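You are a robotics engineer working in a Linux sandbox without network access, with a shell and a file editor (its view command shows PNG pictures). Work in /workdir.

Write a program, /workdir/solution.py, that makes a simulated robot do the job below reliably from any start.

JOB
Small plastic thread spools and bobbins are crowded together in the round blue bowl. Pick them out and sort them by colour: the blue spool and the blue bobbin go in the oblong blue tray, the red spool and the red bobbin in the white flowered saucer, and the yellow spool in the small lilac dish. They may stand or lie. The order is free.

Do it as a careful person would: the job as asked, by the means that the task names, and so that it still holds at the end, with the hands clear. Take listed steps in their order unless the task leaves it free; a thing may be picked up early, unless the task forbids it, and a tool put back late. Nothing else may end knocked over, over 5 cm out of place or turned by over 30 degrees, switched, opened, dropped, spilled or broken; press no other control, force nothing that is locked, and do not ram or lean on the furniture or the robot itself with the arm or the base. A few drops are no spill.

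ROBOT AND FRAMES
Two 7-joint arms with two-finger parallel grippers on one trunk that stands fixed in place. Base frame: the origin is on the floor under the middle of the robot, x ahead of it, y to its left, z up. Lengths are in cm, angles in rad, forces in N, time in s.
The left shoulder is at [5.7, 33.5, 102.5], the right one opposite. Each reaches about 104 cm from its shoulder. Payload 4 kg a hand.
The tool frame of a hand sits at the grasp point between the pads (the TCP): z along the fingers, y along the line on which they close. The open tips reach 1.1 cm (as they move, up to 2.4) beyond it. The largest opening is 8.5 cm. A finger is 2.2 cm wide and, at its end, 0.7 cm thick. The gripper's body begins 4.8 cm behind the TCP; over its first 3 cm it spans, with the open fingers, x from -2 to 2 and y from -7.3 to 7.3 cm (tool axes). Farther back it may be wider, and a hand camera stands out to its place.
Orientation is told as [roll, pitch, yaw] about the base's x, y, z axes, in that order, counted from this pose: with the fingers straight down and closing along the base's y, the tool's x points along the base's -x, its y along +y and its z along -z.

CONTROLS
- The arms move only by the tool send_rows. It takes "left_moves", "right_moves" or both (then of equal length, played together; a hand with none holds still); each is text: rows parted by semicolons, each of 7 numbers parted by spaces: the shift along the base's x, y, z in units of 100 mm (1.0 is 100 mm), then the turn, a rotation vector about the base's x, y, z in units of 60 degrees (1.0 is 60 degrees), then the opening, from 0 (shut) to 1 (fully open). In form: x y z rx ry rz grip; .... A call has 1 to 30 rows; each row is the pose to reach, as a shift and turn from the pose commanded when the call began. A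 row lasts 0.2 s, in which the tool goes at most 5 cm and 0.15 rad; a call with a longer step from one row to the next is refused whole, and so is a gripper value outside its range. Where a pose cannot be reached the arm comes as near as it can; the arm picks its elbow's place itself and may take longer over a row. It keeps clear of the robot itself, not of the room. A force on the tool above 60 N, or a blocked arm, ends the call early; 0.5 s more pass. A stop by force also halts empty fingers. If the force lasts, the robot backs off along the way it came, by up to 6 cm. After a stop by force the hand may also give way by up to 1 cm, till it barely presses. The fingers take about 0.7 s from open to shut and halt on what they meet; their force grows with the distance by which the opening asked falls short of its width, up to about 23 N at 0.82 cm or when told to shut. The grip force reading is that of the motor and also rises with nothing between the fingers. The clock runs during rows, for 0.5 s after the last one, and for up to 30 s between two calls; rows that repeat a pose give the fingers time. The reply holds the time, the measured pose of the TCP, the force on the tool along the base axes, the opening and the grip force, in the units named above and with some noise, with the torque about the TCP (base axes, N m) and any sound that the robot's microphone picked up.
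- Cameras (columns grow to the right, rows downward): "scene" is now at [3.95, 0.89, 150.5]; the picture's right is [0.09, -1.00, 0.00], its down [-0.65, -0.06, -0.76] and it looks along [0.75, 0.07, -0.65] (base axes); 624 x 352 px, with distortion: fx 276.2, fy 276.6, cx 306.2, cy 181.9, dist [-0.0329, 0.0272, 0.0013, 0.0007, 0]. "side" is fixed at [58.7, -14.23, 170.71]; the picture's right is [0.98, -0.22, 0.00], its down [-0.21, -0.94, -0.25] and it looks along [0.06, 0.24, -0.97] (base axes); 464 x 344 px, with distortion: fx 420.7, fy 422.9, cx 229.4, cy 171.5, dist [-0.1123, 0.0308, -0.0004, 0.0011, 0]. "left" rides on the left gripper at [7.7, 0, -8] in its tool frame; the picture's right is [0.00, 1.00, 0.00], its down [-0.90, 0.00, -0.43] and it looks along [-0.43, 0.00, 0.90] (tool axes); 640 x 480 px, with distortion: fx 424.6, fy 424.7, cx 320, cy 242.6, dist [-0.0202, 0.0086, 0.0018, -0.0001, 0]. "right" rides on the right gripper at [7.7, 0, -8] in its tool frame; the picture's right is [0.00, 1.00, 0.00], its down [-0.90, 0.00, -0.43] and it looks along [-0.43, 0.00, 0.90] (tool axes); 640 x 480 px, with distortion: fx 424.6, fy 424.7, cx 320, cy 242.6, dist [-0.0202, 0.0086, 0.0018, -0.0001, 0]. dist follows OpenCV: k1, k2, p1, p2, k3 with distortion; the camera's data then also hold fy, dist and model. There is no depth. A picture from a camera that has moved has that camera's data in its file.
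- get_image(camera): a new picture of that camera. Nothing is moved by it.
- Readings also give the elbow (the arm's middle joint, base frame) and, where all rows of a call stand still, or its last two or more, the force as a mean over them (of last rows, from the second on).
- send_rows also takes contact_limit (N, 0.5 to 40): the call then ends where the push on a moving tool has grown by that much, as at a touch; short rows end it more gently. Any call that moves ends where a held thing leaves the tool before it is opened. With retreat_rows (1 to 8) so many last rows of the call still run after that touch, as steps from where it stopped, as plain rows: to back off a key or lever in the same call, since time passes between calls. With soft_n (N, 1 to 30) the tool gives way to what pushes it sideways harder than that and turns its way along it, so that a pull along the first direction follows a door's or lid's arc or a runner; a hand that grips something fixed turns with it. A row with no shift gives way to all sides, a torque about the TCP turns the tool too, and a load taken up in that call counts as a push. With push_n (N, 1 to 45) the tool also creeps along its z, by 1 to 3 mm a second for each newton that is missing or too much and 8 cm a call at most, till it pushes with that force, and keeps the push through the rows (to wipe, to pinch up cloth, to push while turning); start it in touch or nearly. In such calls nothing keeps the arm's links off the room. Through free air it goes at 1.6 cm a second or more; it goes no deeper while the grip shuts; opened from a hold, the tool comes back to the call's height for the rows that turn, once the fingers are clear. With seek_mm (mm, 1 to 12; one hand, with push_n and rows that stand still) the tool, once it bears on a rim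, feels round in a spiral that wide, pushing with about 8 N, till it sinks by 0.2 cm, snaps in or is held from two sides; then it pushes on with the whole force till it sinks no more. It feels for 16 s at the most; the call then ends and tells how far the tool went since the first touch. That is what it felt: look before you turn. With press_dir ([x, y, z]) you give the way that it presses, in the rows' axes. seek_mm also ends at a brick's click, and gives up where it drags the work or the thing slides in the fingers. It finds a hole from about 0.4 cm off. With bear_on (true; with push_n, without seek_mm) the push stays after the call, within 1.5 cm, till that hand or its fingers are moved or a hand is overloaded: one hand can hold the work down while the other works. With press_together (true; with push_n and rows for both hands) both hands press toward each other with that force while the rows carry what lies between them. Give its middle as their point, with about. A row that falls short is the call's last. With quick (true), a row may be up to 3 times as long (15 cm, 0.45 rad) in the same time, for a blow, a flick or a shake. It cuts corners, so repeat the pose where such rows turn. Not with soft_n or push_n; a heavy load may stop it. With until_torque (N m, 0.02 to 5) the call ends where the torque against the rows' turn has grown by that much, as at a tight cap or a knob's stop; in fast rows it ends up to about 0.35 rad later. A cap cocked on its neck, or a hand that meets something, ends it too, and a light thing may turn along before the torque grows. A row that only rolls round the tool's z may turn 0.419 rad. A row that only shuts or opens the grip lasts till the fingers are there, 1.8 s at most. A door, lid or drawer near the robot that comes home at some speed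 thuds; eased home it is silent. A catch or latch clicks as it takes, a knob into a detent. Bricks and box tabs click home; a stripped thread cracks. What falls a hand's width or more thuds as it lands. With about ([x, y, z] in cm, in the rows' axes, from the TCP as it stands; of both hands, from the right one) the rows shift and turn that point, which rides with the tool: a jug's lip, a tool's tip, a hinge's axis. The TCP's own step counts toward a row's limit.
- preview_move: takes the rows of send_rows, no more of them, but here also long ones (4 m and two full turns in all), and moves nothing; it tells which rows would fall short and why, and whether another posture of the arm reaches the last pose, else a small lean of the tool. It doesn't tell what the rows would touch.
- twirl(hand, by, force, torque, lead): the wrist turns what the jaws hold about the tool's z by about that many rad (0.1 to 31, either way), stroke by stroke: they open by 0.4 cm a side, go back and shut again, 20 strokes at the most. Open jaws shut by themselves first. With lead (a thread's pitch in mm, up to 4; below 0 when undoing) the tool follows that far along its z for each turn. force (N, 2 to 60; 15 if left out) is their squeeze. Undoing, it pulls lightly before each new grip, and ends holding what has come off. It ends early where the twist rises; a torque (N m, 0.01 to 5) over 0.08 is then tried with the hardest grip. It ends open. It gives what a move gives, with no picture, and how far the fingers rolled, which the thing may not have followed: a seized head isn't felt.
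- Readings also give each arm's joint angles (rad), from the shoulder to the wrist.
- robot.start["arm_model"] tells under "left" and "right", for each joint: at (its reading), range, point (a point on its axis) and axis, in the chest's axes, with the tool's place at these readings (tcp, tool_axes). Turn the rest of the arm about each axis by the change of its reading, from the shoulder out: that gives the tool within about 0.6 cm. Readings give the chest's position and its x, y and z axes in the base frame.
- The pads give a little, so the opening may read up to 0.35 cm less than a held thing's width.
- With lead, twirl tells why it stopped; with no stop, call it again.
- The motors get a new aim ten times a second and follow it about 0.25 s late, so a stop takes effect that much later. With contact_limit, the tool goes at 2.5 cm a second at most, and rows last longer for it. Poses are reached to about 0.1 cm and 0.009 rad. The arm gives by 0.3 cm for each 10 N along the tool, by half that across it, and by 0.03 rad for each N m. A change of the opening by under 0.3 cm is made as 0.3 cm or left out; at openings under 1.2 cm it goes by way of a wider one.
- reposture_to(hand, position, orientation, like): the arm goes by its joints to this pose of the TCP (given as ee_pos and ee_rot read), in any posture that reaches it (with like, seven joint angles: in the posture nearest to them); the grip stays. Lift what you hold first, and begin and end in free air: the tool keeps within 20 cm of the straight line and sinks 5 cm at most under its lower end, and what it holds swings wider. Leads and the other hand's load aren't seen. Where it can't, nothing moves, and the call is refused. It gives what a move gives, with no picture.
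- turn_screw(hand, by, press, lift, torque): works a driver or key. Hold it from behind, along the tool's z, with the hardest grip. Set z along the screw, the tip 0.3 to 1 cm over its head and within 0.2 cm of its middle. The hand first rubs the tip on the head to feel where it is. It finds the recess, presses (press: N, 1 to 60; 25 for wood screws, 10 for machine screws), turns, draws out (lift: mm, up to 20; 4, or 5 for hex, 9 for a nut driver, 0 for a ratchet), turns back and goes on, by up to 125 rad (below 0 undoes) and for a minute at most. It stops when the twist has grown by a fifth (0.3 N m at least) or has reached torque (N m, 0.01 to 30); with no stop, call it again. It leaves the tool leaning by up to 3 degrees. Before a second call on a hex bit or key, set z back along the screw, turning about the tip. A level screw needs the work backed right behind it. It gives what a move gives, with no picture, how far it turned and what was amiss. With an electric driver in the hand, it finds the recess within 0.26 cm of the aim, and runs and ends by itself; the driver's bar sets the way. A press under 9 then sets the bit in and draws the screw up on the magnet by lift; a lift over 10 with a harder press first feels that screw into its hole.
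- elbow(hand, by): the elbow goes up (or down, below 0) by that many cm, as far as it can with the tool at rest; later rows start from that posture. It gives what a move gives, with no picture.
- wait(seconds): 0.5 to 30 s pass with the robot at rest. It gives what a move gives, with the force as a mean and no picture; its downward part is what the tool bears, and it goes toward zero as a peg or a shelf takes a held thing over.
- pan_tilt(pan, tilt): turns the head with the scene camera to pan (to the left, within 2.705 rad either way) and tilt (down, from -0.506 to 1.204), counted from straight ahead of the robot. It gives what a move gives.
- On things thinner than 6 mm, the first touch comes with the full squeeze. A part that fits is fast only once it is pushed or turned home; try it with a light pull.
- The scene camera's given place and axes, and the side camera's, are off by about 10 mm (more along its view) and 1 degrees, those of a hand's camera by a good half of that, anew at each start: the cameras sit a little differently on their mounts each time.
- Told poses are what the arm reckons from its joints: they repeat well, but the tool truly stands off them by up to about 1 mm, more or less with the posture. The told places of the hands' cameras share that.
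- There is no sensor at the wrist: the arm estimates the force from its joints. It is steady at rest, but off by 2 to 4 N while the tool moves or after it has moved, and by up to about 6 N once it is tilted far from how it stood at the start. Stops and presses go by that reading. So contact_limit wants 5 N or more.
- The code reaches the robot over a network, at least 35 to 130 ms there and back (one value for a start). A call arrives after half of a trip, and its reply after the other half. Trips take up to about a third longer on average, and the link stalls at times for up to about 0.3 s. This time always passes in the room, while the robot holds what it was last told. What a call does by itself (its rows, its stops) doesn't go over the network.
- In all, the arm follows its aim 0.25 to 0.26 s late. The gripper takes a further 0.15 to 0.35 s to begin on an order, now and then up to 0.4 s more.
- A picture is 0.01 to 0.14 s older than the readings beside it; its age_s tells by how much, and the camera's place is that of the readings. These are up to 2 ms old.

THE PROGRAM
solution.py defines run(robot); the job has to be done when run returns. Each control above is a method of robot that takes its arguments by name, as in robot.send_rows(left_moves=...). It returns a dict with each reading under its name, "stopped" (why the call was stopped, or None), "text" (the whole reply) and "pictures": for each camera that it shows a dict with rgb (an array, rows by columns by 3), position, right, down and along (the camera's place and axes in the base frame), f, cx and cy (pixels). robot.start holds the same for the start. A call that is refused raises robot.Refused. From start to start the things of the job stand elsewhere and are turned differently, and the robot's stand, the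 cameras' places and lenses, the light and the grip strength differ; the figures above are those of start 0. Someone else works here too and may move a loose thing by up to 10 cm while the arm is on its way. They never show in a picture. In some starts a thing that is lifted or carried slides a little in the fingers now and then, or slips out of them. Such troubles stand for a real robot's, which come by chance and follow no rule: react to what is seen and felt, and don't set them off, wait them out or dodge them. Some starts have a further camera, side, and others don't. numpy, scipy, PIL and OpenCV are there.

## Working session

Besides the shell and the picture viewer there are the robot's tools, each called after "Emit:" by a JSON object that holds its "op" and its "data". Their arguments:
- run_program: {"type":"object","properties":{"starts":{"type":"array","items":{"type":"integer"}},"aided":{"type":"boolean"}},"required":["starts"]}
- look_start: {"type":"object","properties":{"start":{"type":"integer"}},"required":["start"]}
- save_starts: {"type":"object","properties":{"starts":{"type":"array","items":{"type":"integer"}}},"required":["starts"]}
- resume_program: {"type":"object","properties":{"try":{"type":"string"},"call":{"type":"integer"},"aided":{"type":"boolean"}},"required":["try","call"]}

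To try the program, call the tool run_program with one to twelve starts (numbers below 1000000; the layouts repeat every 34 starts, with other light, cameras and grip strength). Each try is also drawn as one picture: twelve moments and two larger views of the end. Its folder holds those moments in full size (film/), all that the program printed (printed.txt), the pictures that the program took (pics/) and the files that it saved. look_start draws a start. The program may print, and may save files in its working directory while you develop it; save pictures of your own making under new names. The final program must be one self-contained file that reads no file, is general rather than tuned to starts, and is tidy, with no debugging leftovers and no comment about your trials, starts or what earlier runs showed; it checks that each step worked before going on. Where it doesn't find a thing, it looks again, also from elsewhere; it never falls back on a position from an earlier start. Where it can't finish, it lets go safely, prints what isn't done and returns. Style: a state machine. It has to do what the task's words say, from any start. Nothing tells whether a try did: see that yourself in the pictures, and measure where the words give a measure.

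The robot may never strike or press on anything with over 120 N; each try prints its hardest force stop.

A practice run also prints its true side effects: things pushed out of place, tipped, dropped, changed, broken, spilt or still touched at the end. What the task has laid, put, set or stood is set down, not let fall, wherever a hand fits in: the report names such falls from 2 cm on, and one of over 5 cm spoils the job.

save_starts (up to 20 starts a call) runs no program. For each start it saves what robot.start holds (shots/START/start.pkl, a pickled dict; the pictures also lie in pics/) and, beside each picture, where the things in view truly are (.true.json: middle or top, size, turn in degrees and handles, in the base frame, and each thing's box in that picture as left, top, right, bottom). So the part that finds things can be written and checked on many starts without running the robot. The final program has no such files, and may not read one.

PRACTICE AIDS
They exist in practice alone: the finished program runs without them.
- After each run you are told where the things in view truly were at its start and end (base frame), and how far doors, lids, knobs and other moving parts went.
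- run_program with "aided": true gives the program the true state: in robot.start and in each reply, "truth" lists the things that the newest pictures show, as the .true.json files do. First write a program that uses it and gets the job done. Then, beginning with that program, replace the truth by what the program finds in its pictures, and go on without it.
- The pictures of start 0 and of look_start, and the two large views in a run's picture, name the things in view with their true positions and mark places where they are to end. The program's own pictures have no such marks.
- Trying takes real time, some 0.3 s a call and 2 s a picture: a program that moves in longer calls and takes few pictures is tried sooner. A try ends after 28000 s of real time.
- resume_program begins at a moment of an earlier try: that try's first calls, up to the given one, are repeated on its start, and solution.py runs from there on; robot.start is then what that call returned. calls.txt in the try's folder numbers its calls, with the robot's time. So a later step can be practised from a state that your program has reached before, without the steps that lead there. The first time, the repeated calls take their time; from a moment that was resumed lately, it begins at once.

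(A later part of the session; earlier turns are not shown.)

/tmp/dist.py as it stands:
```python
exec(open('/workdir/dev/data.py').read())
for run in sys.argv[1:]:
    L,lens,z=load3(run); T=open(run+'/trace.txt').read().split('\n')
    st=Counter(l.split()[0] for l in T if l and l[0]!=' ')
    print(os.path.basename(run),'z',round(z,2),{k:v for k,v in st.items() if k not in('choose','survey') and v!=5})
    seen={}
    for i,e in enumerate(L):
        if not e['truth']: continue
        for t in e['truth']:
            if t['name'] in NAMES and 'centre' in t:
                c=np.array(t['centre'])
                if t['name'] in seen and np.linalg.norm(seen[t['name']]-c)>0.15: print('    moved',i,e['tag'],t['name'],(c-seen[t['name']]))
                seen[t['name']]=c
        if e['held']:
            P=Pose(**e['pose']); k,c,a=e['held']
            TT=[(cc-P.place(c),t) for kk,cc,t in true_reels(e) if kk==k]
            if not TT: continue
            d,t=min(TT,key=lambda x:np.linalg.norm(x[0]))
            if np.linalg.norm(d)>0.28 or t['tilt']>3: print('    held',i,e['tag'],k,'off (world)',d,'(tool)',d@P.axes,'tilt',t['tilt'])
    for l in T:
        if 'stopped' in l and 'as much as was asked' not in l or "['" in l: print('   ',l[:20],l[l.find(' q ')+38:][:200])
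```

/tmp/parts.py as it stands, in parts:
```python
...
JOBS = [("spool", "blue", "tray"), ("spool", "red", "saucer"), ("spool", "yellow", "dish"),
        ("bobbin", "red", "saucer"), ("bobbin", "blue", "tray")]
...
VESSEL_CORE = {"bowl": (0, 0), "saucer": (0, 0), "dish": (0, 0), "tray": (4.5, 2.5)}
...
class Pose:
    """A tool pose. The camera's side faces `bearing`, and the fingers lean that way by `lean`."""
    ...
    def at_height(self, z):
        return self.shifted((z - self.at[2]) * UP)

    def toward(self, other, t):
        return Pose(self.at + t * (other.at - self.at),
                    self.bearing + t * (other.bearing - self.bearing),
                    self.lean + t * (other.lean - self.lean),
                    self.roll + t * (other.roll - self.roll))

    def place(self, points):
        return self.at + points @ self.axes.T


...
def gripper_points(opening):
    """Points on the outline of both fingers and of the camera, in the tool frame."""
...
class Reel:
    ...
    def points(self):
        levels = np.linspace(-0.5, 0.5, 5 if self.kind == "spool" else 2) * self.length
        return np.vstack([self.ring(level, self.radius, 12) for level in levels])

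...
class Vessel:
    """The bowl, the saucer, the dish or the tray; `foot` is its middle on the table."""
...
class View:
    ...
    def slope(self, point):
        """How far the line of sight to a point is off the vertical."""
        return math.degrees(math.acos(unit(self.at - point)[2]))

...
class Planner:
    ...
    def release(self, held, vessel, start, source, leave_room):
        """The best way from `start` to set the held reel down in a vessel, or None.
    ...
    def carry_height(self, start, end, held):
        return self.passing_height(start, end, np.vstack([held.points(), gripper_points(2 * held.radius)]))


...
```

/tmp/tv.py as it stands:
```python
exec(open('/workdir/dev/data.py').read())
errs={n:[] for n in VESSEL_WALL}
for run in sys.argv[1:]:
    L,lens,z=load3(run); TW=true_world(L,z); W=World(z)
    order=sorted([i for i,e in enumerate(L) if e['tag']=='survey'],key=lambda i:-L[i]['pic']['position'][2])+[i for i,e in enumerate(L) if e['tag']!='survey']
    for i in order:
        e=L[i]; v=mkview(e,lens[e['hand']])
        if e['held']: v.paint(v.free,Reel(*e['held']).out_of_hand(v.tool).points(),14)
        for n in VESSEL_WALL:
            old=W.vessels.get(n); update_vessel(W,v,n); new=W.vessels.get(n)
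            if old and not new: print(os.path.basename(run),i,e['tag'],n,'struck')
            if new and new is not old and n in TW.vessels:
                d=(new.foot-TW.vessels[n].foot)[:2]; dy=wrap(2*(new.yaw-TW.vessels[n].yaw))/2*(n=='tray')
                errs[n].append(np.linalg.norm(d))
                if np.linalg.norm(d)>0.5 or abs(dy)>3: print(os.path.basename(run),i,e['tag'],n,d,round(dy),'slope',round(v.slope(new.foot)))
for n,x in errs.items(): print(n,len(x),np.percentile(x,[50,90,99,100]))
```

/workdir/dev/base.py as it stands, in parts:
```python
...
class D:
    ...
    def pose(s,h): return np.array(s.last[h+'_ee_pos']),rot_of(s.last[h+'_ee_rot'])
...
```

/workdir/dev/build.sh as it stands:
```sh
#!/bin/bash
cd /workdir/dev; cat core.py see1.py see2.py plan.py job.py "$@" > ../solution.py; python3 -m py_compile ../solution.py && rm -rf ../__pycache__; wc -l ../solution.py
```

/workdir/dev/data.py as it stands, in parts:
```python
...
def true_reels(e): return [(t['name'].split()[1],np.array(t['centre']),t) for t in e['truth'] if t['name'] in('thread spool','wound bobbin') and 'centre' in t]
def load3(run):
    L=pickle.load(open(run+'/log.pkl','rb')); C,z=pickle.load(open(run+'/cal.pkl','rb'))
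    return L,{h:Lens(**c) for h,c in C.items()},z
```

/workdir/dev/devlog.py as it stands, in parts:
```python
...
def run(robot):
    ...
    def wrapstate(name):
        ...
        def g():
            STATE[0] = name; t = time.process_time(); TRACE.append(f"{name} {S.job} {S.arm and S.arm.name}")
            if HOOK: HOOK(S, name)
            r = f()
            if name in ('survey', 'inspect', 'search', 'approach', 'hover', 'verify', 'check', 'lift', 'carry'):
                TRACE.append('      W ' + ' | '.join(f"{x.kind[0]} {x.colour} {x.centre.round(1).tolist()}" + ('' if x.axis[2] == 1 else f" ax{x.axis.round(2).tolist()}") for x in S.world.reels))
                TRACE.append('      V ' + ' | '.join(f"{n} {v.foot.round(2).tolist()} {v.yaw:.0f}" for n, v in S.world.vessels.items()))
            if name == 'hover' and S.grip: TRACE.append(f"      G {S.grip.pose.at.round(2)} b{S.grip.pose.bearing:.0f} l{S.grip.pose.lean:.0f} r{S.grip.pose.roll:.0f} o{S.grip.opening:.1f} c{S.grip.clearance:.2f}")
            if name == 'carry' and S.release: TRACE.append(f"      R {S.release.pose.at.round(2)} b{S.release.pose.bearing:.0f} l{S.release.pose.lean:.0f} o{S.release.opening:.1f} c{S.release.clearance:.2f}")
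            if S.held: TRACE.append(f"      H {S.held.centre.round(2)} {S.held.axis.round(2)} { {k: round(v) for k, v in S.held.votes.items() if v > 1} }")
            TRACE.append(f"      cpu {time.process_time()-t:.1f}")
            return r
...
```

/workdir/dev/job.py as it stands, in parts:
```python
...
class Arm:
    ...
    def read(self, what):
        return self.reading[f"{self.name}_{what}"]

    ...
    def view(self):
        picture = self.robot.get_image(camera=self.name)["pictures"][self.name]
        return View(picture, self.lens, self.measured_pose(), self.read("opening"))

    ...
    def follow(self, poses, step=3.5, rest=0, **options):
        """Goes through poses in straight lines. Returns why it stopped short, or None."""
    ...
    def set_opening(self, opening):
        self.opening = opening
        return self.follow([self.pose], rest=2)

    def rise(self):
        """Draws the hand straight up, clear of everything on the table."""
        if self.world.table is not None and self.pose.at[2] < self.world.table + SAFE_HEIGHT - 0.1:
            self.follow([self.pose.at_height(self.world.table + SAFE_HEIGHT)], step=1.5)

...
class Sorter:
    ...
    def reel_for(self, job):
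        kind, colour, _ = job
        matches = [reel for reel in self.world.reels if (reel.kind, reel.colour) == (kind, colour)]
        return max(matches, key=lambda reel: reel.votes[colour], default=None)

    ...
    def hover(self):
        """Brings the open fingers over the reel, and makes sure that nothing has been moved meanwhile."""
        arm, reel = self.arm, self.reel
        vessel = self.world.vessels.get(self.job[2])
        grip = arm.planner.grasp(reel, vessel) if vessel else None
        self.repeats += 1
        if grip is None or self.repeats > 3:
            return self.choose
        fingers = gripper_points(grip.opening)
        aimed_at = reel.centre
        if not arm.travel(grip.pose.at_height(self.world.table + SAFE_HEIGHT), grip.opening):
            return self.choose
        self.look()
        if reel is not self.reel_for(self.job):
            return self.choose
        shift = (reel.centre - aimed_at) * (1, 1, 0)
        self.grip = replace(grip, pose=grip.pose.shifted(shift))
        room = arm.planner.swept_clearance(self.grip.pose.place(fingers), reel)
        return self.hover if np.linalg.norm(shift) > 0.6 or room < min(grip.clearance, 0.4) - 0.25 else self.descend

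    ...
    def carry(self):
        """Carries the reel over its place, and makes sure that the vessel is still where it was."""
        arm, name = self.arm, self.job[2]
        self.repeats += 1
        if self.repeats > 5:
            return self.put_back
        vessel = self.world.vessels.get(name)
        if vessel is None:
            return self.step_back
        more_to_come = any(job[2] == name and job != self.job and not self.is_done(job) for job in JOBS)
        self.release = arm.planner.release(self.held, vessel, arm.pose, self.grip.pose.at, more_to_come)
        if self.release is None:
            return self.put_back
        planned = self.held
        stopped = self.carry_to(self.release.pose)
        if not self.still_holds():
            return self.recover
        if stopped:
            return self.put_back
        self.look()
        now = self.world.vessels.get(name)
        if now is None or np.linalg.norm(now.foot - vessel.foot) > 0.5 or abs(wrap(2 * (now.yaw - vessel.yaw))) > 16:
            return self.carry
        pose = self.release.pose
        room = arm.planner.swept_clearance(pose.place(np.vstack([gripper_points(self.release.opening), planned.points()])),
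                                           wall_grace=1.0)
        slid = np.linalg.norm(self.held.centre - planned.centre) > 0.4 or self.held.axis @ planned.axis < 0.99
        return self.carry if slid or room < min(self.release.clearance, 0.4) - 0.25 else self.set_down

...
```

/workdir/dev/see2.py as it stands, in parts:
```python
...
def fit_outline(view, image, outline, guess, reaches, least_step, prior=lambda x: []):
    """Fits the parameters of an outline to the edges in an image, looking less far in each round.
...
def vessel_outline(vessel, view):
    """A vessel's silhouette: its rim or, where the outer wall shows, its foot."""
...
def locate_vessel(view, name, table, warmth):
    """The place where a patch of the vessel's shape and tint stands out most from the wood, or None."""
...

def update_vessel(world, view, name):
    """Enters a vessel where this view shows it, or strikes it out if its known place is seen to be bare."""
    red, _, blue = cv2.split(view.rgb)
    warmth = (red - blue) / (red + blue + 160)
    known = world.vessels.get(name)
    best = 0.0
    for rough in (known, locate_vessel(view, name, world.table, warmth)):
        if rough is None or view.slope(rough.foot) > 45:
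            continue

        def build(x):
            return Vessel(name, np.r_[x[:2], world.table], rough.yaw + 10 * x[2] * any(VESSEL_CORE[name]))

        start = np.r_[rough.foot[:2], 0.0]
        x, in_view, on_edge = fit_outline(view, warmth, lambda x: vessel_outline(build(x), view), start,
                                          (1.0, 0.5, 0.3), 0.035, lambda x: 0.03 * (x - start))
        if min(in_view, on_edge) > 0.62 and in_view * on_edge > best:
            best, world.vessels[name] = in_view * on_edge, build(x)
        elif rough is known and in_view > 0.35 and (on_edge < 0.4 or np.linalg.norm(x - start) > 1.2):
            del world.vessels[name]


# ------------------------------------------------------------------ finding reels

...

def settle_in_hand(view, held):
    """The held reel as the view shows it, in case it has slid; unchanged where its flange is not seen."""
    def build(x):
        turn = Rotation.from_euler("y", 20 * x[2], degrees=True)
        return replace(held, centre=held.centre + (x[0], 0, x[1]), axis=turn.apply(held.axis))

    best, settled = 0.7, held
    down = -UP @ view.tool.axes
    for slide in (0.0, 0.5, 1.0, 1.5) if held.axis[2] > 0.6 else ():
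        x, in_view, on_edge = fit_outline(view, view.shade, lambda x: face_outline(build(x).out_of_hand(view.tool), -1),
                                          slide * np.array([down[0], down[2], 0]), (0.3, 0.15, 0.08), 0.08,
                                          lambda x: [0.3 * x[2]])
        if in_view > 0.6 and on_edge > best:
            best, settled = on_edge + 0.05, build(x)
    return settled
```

View /tmp/v/m.png

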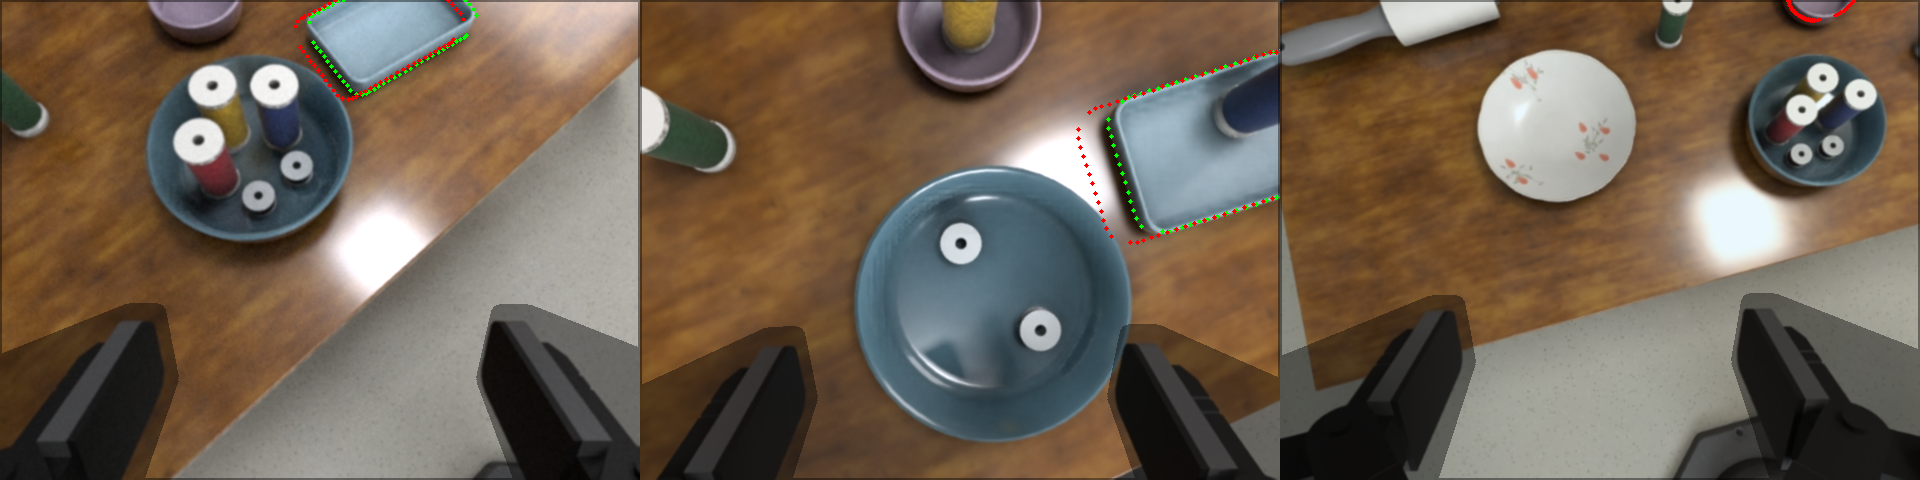

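```bash
cd /workdir/dev; python3 - <<'E'
def sub(f,a,b):
    s=open(f).read(); assert s.count(a)==1,(f,a,s.count(a)); open(f,'w').write(s.replace(a,b))
s=open('see2.py').read()
a=s.index('def update_vessel'); b=s.index('# ------------------------------------------------------------------ finding reels')
s=s[:a]+'''def fit_vessel(view, warmth, rough, reaches):
    """The vessel fitted to the edges near a rough place, with the shares that fit_outline gives."""
    def build(x):
        yaw = rough.yaw + 10 * x[2] * any(VESSEL_CORE[rough.name])
        return Vessel(rough.name, rough.foot + (x[0], x[1], 0), yaw)

    x, in_view, on_edge = fit_outline(view, warmth, lambda x: vessel_outline(build(x), view),
                                      np.zeros(3), reaches, 0.035, lambda x: 0.03 * x)
    return build(x), in_view, on_edge


def update_vessel(world, view, name):
    """Enters a vessel where this view shows it, or strikes it out if its known place is seen to be bare."""
    red, _, blue = cv2.split(view.rgb)
    warmth = (red - blue) / (red + blue + 160)
    known, to_beat = world.vessels.get(name), 0.0
    if known and view.slope(known.foot) < 45:
        fitted, in_view, on_edge = fit_vessel(view, warmth, known, (0.5, 0.3))
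        to_beat = in_view * on_edge + 0.15
        if min(in_view, on_edge) > 0.62:
            world.vessels[name] = fitted
        elif in_view > 0.35 and on_edge < 0.4 and view.slope(known.foot) < 35:
            del world.vessels[name]
    rough = locate_vessel(view, name, world.table, warmth)
    if rough and view.slope(rough.foot) < 45:
        fitted, in_view, on_edge = fit_vessel(view, warmth, rough, (1.0, 0.5, 0.3))
        if min(in_view, on_edge) > 0.62 and in_view * on_edge > to_beat:
            world.vessels[name] = fitted


'''+s[b:]
a=s.index('\n\ndef settle_in_hand'); s=s[:a]
open('see2.py','w').write(s)
sub('job.py','if reel is not self.reel_for(self.job):','if reel is not self.reel_for(self.job) or self.job[2] not in self.world.vessels:')
sub('job.py','        planned = self.held\n','')
sub('job.py','gripper_points(self.release.opening), planned.points()','gripper_points(self.release.opening), self.held.points()')
sub('job.py','''        slid = np.linalg.norm(self.held.centre - planned.centre) > 0.4 or self.held.axis @ planned.axis < 0.99
        return self.carry if slid or room''','''        return self.carry if room''')
sub('devlog.py','''            if HOOK: HOOK(S, name)
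            r = f()''','''            r = (HOOK and HOOK(S, name)) or f()''')
open('drop.py','w').write('''

RNG = []
def HOOK(S, name):
    if not RNG:
        RNG.append(np.random.default_rng(int(abs(S.robot.start['left_ee_pos'][0] * 1e4 + S.robot.start['right_ee_pos'][1] * 100)) + SALT))
        RNG.append([JOBS[i] for i in RNG[0].choice(5, NDROP, replace=False, p=[.25, .25, .2, .15, .15])])
    if name == 'carry' and S.job in RNG[1] and S.job[2] in S.world.vessels:
        rng = RNG[0]; RNG[1].remove(S.job); arm = S.arm
        rel = arm.planner.release(S.held, S.world.vessels[S.job[2]], arm.pose, S.grip.pose.at, False)
        t = rng.choice([0.0, rng.uniform(0, .3), rng.uniform(0, 1), rng.uniform(0, 1)])
        h = arm.planner.carry_height(arm.pose, rel.pose, S.held)
        p = arm.pose.toward(rel.pose, t).at_height(h)
        arm.follow([arm.pose.at_height(h), replace(p, lean=p.lean + rng.uniform(0, 8), roll=rng.uniform(-8, 8))], step=2.0, rest=1)
        arm.set_opening(2 * S.held.radius + 1.0)
        arm.rise()
        arm.set_opening(0.0)
        TRACE.append(f'DROP {S.job} t={t:.2f}'); print('drop', S.job[:2], round(t, 2))
        return S.recover
SALT = 0; NDROP = 2
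''')
E
./build.sh devlog.py drop.py; cd /workdir;  (python3 /tmp/tv.py runs/009_start1[0-5] > /tmp/a.txt &  python3 /tmp/tv.py runs/009_start1[6-9] runs/009_start2* > /tmp/b.txt; wait); cat /tmp/a.txt /tmp/b.txt
```

```text
1436 ../solution.py
bowl 111 [0.11 0.18 0.25 0.27]
saucer 30 [0.11 0.19 0.24 0.26]
dish 59 [0.16 0.24 0.31 0.31]
tray 34 [0.15 0.21 0.31 0.31]
bowl 148 [0.16 0.24 0.29 0.3 ]
saucer 44 [0.16 0.26 0.36 0.37]
dish 86 [0.19 0.29 0.43 0.45]
tray 56 [0.21 0.31 0.4  0.42]
```

Emit:
{"op": "run_program", "data": {"starts": [23,24,25,26,27,28,29,30], "aided": true}}

```text
start 23: the program ran to its end; ended at 281 s after 149 calls; force stops 0; side effects: none; picture: runs/010_start23/film.png
truly, at the start (base frame, cm): thread spool middle [74.4, -2.9, 78.1], turned -90.0 degrees; bobbin tray top [79.7, -21.3, 75.2], turned 45.0 degrees; thread spool middle [74.4, 2.5, 78.1], turned -90.0 degrees; pin saucer top [74.1, 19.6, 75.6], turned -74.0 degrees; thread spool middle [76.7, -0.2, 78.1], turned -90.0 degrees; lilac dish top [87.0, -5.2, 75.4], turned -90.0 degrees; wound bobbin middle [71.5, -1.8, 76.0], turned -90.0 degrees; wound bobbin middle [71.5, 1.4, 76.0], turned -90.0 degrees; bobbin tray middle [79.7, -21.3, 75.8], turned 45.0 degrees; button bowl middle [74.0, -0.2, 76.7], turned -90.0 degrees
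truly, at the end (base frame, cm): thread spool middle [79.3, -22.5, 77.3], turned -18.0 degrees; bobbin tray top [79.6, -21.3, 75.2], turned 45.0 degrees; thread spool middle [74.2, 21.4, 78.4], turned -39.0 degrees; pin saucer top [74.1, 19.6, 75.6], turned -74.0 degrees; thread spool middle [87.5, -4.8, 78.1], turned -72.0 degrees; lilac dish top [87.6, -4.9, 75.4], turned -87.0 degrees; wound bobbin middle [77.3, -18.9, 76.0], turned -150.0 degrees; wound bobbin middle [72.8, 18.2, 76.2], turned 18.0 degrees; flowered saucer middle [74.1, 19.6, 76.4], turned -74.0 degrees
drop ('spool', 'blue') 0.39
drop ('spool', 'yellow') 0.99
All five are sorted.

start 24: the program ran to its end; ended at 327 s after 161 calls; force stops 0; side effects: none; picture: runs/010_start24/film.png
truly, at the start (base frame, cm): thread spool middle [69.4, -2.9, 78.1], turned -90.0 degrees; bobbin tray top [78.4, -19.8, 75.2], turned -74.0 degrees; thread spool middle [69.4, 2.5, 78.1], turned -90.0 degrees; pin saucer top [69.5, 22.1, 75.6], turned 150.0 degrees; thread spool middle [71.7, -0.2, 78.1], turned -90.0 degrees; lilac dish top [81.3, -8.1, 75.4], turned 111.0 degrees; wound bobbin middle [66.5, -1.8, 76.0], turned -90.0 degrees; wound bobbin middle [66.5, 1.4, 76.0], turned -90.0 degrees; flowered saucer middle [69.5, 22.1, 76.4], turned 150.0 degrees; button bowl middle [69.0, -0.2, 76.7], turned -90.0 degrees; thread spool middle [82.5, 9.8, 77.7], turned -90.0 degrees; bobbin tray middle [78.4, -19.8, 75.8], turned -74.0 degrees; lilac dish middle [81.3, -8.1, 76.1], turned 111.0 degrees
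truly, at the end (base frame, cm): thread spool middle [76.6, -21.5, 78.1], turned -150.0 degrees; bobbin tray top [78.4, -19.8, 75.2], turned -74.0 degrees; thread spool middle [69.1, -1.8, 76.6], turned -180.0 degrees; pin saucer top [69.5, 22.1, 75.6], turned 150.0 degrees; thread spool middle [81.5, -8.1, 78.1], turned -72.0 degrees; lilac dish top [81.3, -8.1, 75.4], turned 111.0 degrees; wound bobbin middle [81.5, -19.0, 76.0], turned -101.0 degrees; wound bobbin middle [70.4, 22.9, 76.6], turned 111.0 degrees; flowered saucer middle [69.5, 22.1, 76.4], turned 150.0 degrees
drop ('spool', 'red') 0.01
drop ('bobbin', 'red') 0.19
Not done: the red spool is not in the saucer.

start 25: the program ran to its end; ended at 523 s after 289 calls; force stops 0; side effects: none; picture: runs/010_start25/film.png
truly, at the start (base frame, cm): thread spool middle [64.4, -2.9, 78.1], turned -90.0 degrees; bobbin tray top [65.8, -26.0, 75.2], turned 21.0 degrees; thread spool middle [64.4, 2.5, 78.1], turned -90.0 degrees; pin saucer top [65.0, 19.9, 75.6], turned -16.0 degrees; thread spool middle [66.7, -0.2, 78.1], turned -90.0 degrees; lilac dish top [77.0, -5.2, 75.4], turned -90.0 degrees; wound bobbin middle [61.5, -1.8, 76.0], turned -90.0 degrees; wound bobbin middle [61.5, 1.4, 76.0], turned -90.0 degrees; flowered saucer middle [65.0, 19.9, 76.4], turned -16.0 degrees; button bowl middle [64.0, -0.2, 76.7], turned -90.0 degrees; thread spool middle [77.5, 9.8, 77.7], turned -90.0 degrees; bobbin tray middle [65.8, -26.0, 75.8], turned 21.0 degrees; lilac dish middle [77.0, -5.2, 76.1], turned -90.0 degrees
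truly, at the end (base frame, cm): thread spool middle [65.3, -27.6, 77.3], turned 78.0 degrees; bobbin tray top [65.8, -26.0, 75.2], turned 21.0 degrees; thread spool middle [65.1, 21.7, 78.4], turned -33.0 degrees; pin saucer top [65.0, 19.9, 75.6], turned -16.0 degrees; thread spool middle [76.9, -5.4, 78.1], turned -77.0 degrees; lilac dish top [77.0, -5.2, 75.4], turned -90.0 degrees; wound bobbin middle [65.0, -23.7, 76.0], turned 175.0 degrees; wound bobbin middle [65.1, 18.0, 76.2], turned -114.0 degrees; bobbin tray middle [65.8, -26.0, 75.8], turned 21.0 degrees; flowered saucer middle [65.0, 19.9, 76.4], turned -16.0 degrees
truly, parts that move: accessory drawer slides from 0 (shut) to 48 (open) mm: 0 at the start, 0 to 0 on the way, 0 at the end
drop ('spool', 'blue') 0.16
drop ('bobbin', 'red') 0.0
All five are sorted.

start 26: the program ran to its end; ended at 266 s after 132 calls; force stops 0; side effects: none; picture: runs/010_start26/film.png
truly, at the start (base frame, cm): thread spool middle [64.4, -2.9, 78.1], turned -90.0 degrees; bobbin tray top [66.4, -20.0, 75.2], turned 44.0 degrees; thread spool middle [64.4, 2.5, 78.1], turned -90.0 degrees; pin saucer top [65.4, 23.7, 75.6], turned 72.0 degrees; thread spool middle [66.7, -0.2, 78.1], turned -90.0 degrees; lilac dish top [76.6, -4.7, 75.4], turned 100.0 degrees; wound bobbin middle [61.5, -1.8, 76.0], turned -90.0 degrees; wound bobbin middle [61.5, 1.4, 76.0], turned -90.0 degrees; bobbin tray middle [66.4, -20.0, 75.8], turned 44.0 degrees; flowered saucer middle [65.4, 23.7, 76.4], turned 72.0 degrees; button bowl middle [64.0, -0.2, 76.7], turned -90.0 degrees; thread spool middle [77.5, 9.8, 77.7], turned -90.0 degrees; lilac dish middle [76.6, -4.7, 76.1], turned 100.0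 degrees
truly, at the end (base frame, cm): thread spool middle [64.3, -17.9, 76.6], turned -43.0 degrees; bobbin tray top [66.4, -20.0, 75.2], turned 44.0 degrees; thread spool middle [65.4, 25.6, 78.4], turned -29.0 degrees; pin saucer top [65.4, 23.7, 75.6], turned 72.0 degrees; thread spool middle [76.6, -4.9, 78.1], turned -68.0 degrees; lilac dish top [76.6, -4.7, 75.4], turned 100.0 degrees; wound bobbin middle [67.2, -21.1, 76.0], turned -161.0 degrees; wound bobbin middle [65.5, 21.8, 76.2], turned -125.0 degrees; flowered saucer middle [65.4, 23.7, 76.4], turned 72.0 degrees; bobbin tray middle [66.4, -20.0, 75.8], turned 44.0 degrees
drop ('spool', 'blue') 0.8
drop ('bobbin', 'blue') 0.0
All five are sorted.

start 27: the program ran to its end; ended at 374 s after 200 calls; force stops 0; side effects: none; picture: runs/010_start27/film.png
truly, at the start (base frame, cm): thread spool middle [69.4, -7.9, 78.1], turned -90.0 degrees; bobbin tray top [73.3, -27.0, 75.2], turned -70.0 degrees; thread spool middle [69.4, -2.5, 78.1], turned -90.0 degrees; pin saucer top [69.0, 18.7, 75.6], turned 71.0 degrees; thread spool middle [71.7, -5.2, 78.1], turned -90.0 degrees; lilac dish top [81.4, -14.7, 75.4], turned -175.0 degrees; wound bobbin middle [66.5, -6.8, 76.0], turned -90.0 degrees; wound bobbin middle [66.5, -3.6, 76.0], turned -90.0 degrees; flowered saucer middle [69.0, 18.7, 76.4], turned 71.0 degrees; button bowl middle [69.0, -5.2, 76.7], turned -90.0 degrees; bobbin tray middle [73.3, -27.0, 75.8], turned -70.0 degrees; thread spool middle [82.5, 4.8, 77.7], turned -90.0 degrees
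truly, at the end (base frame, cm): thread spool middle [67.3, -8.4, 77.5], turned -96.0 degrees; bobbin tray top [73.3, -27.0, 75.2], turned -70.0 degrees; thread spool middle [69.1, 20.6, 78.4], turned -42.0 degrees; pin saucer top [69.0, 18.7, 75.6], turned 71.0 degrees; thread spool middle [81.4, -14.7, 78.1], turned -76.0 degrees; lilac dish top [81.4, -14.7, 75.4], turned -175.0 degrees; wound bobbin middle [66.3, -6.6, 76.0], turned -89.0 degrees; wound bobbin middle [69.0, 16.8, 76.2], turned -118.0 degrees; bobbin tray middle [73.3, -27.0, 75.8], turned -70.0 degrees; flowered saucer middle [69.0, 18.7, 76.4], turned 71.0 degrees
drop ('spool', 'blue') 0.11
drop ('spool', 'red') 0.0
Not done: the blue spool is not in the tray; the blue bobbin is not in the tray.

start 28: the program ran to its end; ended at 276 s after 150 calls; force stops 0; side effects: none; picture: runs/010_start28/film.png
truly, at the start (base frame, cm): thread spool middle [74.4, -2.9, 78.1], turned -90.0 degrees; bobbin tray top [73.7, -14.6, 75.2], turned -89.0 degrees; thread spool middle [74.4, 2.5, 78.1], turned -90.0 degrees; pin saucer top [77.6, 28.0, 75.6], turned 42.0 degrees; thread spool middle [76.7, -0.2, 78.1], turned -90.0 degrees; lilac dish top [87.0, -5.2, 75.4], turned -90.0 degrees; wound bobbin middle [71.5, -1.8, 76.0], turned -90.0 degrees; wound bobbin middle [71.5, 1.4, 76.0], turned -90.0 degrees; bobbin tray middle [73.7, -14.6, 75.8], turned -89.0 degrees; button bowl middle [74.0, -0.2, 76.7], turned -90.0 degrees; flowered saucer middle [77.6, 28.0, 76.4], turned 42.0 degrees
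truly, at the end (base frame, cm): thread spool middle [73.7, -15.7, 78.1], turned -136.0 degrees; bobbin tray top [73.7, -14.6, 75.2], turned -89.0 degrees; thread spool middle [81.3, 16.9, 76.2], turned 83.0 degrees; pin saucer top [77.6, 28.0, 75.6], turned 42.0 degrees; thread spool middle [86.9, -5.0, 78.1], turned -71.0 degrees; lilac dish top [87.0, -5.2, 75.4], turned -90.0 degrees; wound bobbin middle [70.2, -14.7, 76.0], turned -115.0 degrees; wound bobbin middle [77.6, 29.1, 76.2], turned -88.0 degrees; flowered saucer middle [77.6, 28.0, 76.4], turned 42.0 degrees
drop ('spool', 'red') 0.63
drop ('bobbin', 'red') 0.08
Not done: the red spool is not in the saucer.

start 29: the program ran to its end; ended at 477 s after 246 calls; force stops 0; side effects: none; picture: runs/010_start29/film.png
truly, at the start (base frame, cm): thread spool middle [74.4, 2.1, 78.1], turned -90.0 degrees; bobbin tray top [73.8, -11.0, 75.2], turned 139.0 degrees; thread spool middle [74.4, 7.5, 78.1], turned -90.0 degrees; pin saucer top [73.5, 32.6, 75.6], turned -159.0 degrees; thread spool middle [76.7, 4.8, 78.1], turned -90.0 degrees; lilac dish top [87.0, -0.2, 75.4], turned -90.0 degrees; wound bobbin middle [71.5, 3.2, 76.0], turned -90.0 degrees; wound bobbin middle [71.5, 6.4, 76.0], turned -90.0 degrees; flowered saucer middle [73.5, 32.6, 76.4], turned -159.0 degrees
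truly, at the end (base frame, cm): thread spool middle [73.1, -11.6, 76.6], turned 63.0 degrees; bobbin tray top [73.8, -11.1, 75.2], turned 139.0 degrees; thread spool middle [72.4, 31.0, 77.1], turned -174.0 degrees; pin saucer top [73.5, 32.6, 75.6], turned -159.0 degrees; thread spool middle [87.0, -0.2, 78.1], turned -124.0 degrees; lilac dish top [87.0, -0.2, 75.4], turned -90.0 degrees; wound bobbin middle [70.5, 2.4, 76.0], turned -89.0 degrees; wound bobbin middle [74.8, 33.5, 76.2], turned -64.0 degrees; flowered saucer middle [73.5, 32.6, 76.4], turned -159.0 degrees
drop ('spool', 'blue') 0.48
drop ('spool', 'red') 0.0
Not done: the blue spool is not in the tray; the red spool is not in the saucer; the blue bobbin is not in the tray.

start 30: the program ran to its end; ended at 286 s after 147 calls; force stops 0; side effects: none; picture: runs/010_start30/film.png
truly, at the start (base frame, cm): thread spool middle [64.4, -2.9, 78.1], turned -90.0 degrees; bobbin tray top [68.0, -19.7, 75.2], turned 75.0 degrees; thread spool middle [64.4, 2.5, 78.1], turned -90.0 degrees; pin saucer top [70.6, 23.5, 75.6], turned -172.0 degrees; thread spool middle [66.7, -0.2, 78.1], turned -90.0 degrees; lilac dish top [75.8, -2.1, 75.4], turned -162.0 degrees; wound bobbin middle [61.5, -1.8, 76.0], turned -90.0 degrees; wound bobbin middle [61.5, 1.4, 76.0], turned -90.0 degrees; bobbin tray middle [68.0, -19.7, 75.8], turned 75.0 degrees; button bowl middle [64.0, -0.2, 76.7], turned -90.0 degrees; lilac dish middle [75.8, -2.1, 76.1], turned -162.0 degrees; flowered saucer middle [70.6, 23.5, 76.4], turned -172.0 degrees
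truly, at the end (base frame, cm): thread spool middle [68.6, -21.1, 78.1], turned -147.0 degrees; bobbin tray top [68.0, -19.7, 75.2], turned 75.0 degrees; thread spool middle [70.8, 25.3, 78.4], turned -79.0 degrees; pin saucer top [70.6, 23.5, 75.6], turned -172.0 degrees; thread spool middle [75.7, -2.0, 78.1], turned -62.0 degrees; lilac dish top [75.8, -2.1, 75.4], turned -162.0 degrees; wound bobbin middle [64.8, -18.7, 76.0], turned -129.0 degrees; wound bobbin middle [70.4, 21.6, 76.2], turned -107.0 degrees; flowered saucer middle [70.6, 23.5, 76.4], turned -172.0 degrees; bobbin tray middle [68.0, -19.7, 75.8], turned 75.0 degrees
drop ('spool', 'red') 0.0
drop ('bobbin', 'red') 0.29
All five are sorted.
```

```bash
cd /workdir; python3 /tmp/dist.py runs/010_* | grep -v held | cut -c1-260; cat > /tmp/tf0.py <<'E'
exec(open('/workdir/dev/data.py').read())
for run in sys.argv[1:]:
    L,lens,z=load3(run); last=[]
    for i,e in enumerate(L):
        for k,c,t in true_reels(e):
            if 12<t['tilt']<168 and not any(np.linalg.norm(c-p)<0.2 for p in last):
                if e['held'] and np.linalg.norm(Pose(**e['pose']).place(e['held'][1])-c)<1.5: continue
                last.append(c); print(os.path.basename(run),i,e['tag'],k,c,t['tilt'],t['yaw'])
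print(t)
E
python3 /tmp/tf0.py runs/010_*
```

```text
010_start23 z 74.95 {'approach': 7, 'hover': 6, 'descend': 6, 'grasp': 6, 'lift': 6, 'carry': 7, 'DROP': 2, 'recover': 2, 'search': 8, 'verify': 4, 'inspect': 2, 'check': 1}
    moved 13 search lilac dish [0.6 0.3 0. ]
010_start24 z 75.02 {'approach': 12, 'hover': 8, 'descend': 6, 'grasp': 6, 'lift': 6, 'carry': 6, 'set_down': 4, 'verify': 4, 'DROP': 2, 'recover': 2, 'search': 8, 'check': 1}
010_start25 z 74.93 {'approach': 10, 'hover': 9, 'descend': 7, 'grasp': 7, 'lift': 7, 'carry': 8, 'DROP': 2, 'recover': 2, 'search': 64, 'set_down': 6, 'check': 1}
    moved 97 lift button bowl [-0.2  0.3  0. ]
010_start26 z 75.01 {'approach': 6, 'hover': 6, 'descend': 6, 'grasp': 6, 'lift': 6, 'carry': 6, 'DROP': 2, 'recover': 2, 'search': 3, 'set_down': 4, 'verify': 4, 'inspect': 1, 'check': 1}
010_start27 z 74.99 {'approach': 6, 'DROP': 2, 'recover': 2, 'search': 44, 'inspect': 1, 'set_down': 3, 'verify': 3, 'check': 1}
010_start28 z 74.72 {'approach': 12, 'hover': 6, 'descend': 6, 'grasp': 6, 'lift': 6, 'carry': 6, 'set_down': 4, 'verify': 4, 'DROP': 2, 'recover': 2, 'search': 7, 'inspect': 1, 'check': 1}
010_start29 z 74.97 {'approach': 15, 'hover': 8, 'descend': 6, 'grasp': 6, 'lift': 6, 'carry': 6, 'DROP': 2, 'recover': 2, 'search': 43, 'set_down': 4, 'verify': 4, 'check': 1}
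    moved 19 lift button bowl [-0.2  0.1  0. ]
010_start30 z 74.97 {'approach': 7, 'hover': 7, 'descend': 7, 'grasp': 7, 'lift': 7, 'carry': 7, 'DROP': 2, 'recover': 2, 'search': 2, 'inspect': 2, 'check': 1}
    moved 37 lift button bowl [-0.1 -0.2  0. ]
010_start23 13 search spool [78.9 -8.9 76.2] 90 -79.0
010_start23 22 verify spool [ 79.3 -22.5  77.3] 105 -18.0
010_start24 18 search spool [69.  -1.8 76.7] 90 177.0
010_start24 40 search bobbin [63.2  4.4 75.9] 90 39.0
010_start24 45 verify bobbin [70.4 22.9 76.6] 90 111.0
010_start25 13 search spool [69.1 -7.5 76.2] 90 58.0
010_start25 101 verify spool [ 65.2 -27.6  77.3] 105 78.0
010_start26 13 search spool [ 64.3 -17.9  76.6] 90 -43.0
010_start27 13 search spool [67.3 -8.4 77.5] 74 -96.0
010_start28 18 search spool [81.3 16.9 76.2] 90 83.0
010_start29 13 search spool [80.6 -1.4 76.2] 90 50.0
010_start29 21 verify spool [ 73.1 -11.6  76.6] 90 63.0
010_start29 26 search spool [73.   3.1 76.6] 90 164.0
010_start29 55 verify spool [72.4 31.  77.1] 86 -174.0
{'name': 'thread spool', 'centre': [77.5, 9.8, 77.7], 'size': [2.7, 2.7, 5.5], 'yaw': -90.0, 'tilt': 0, 'foot_top_z': [75.0, 80.5]}
```

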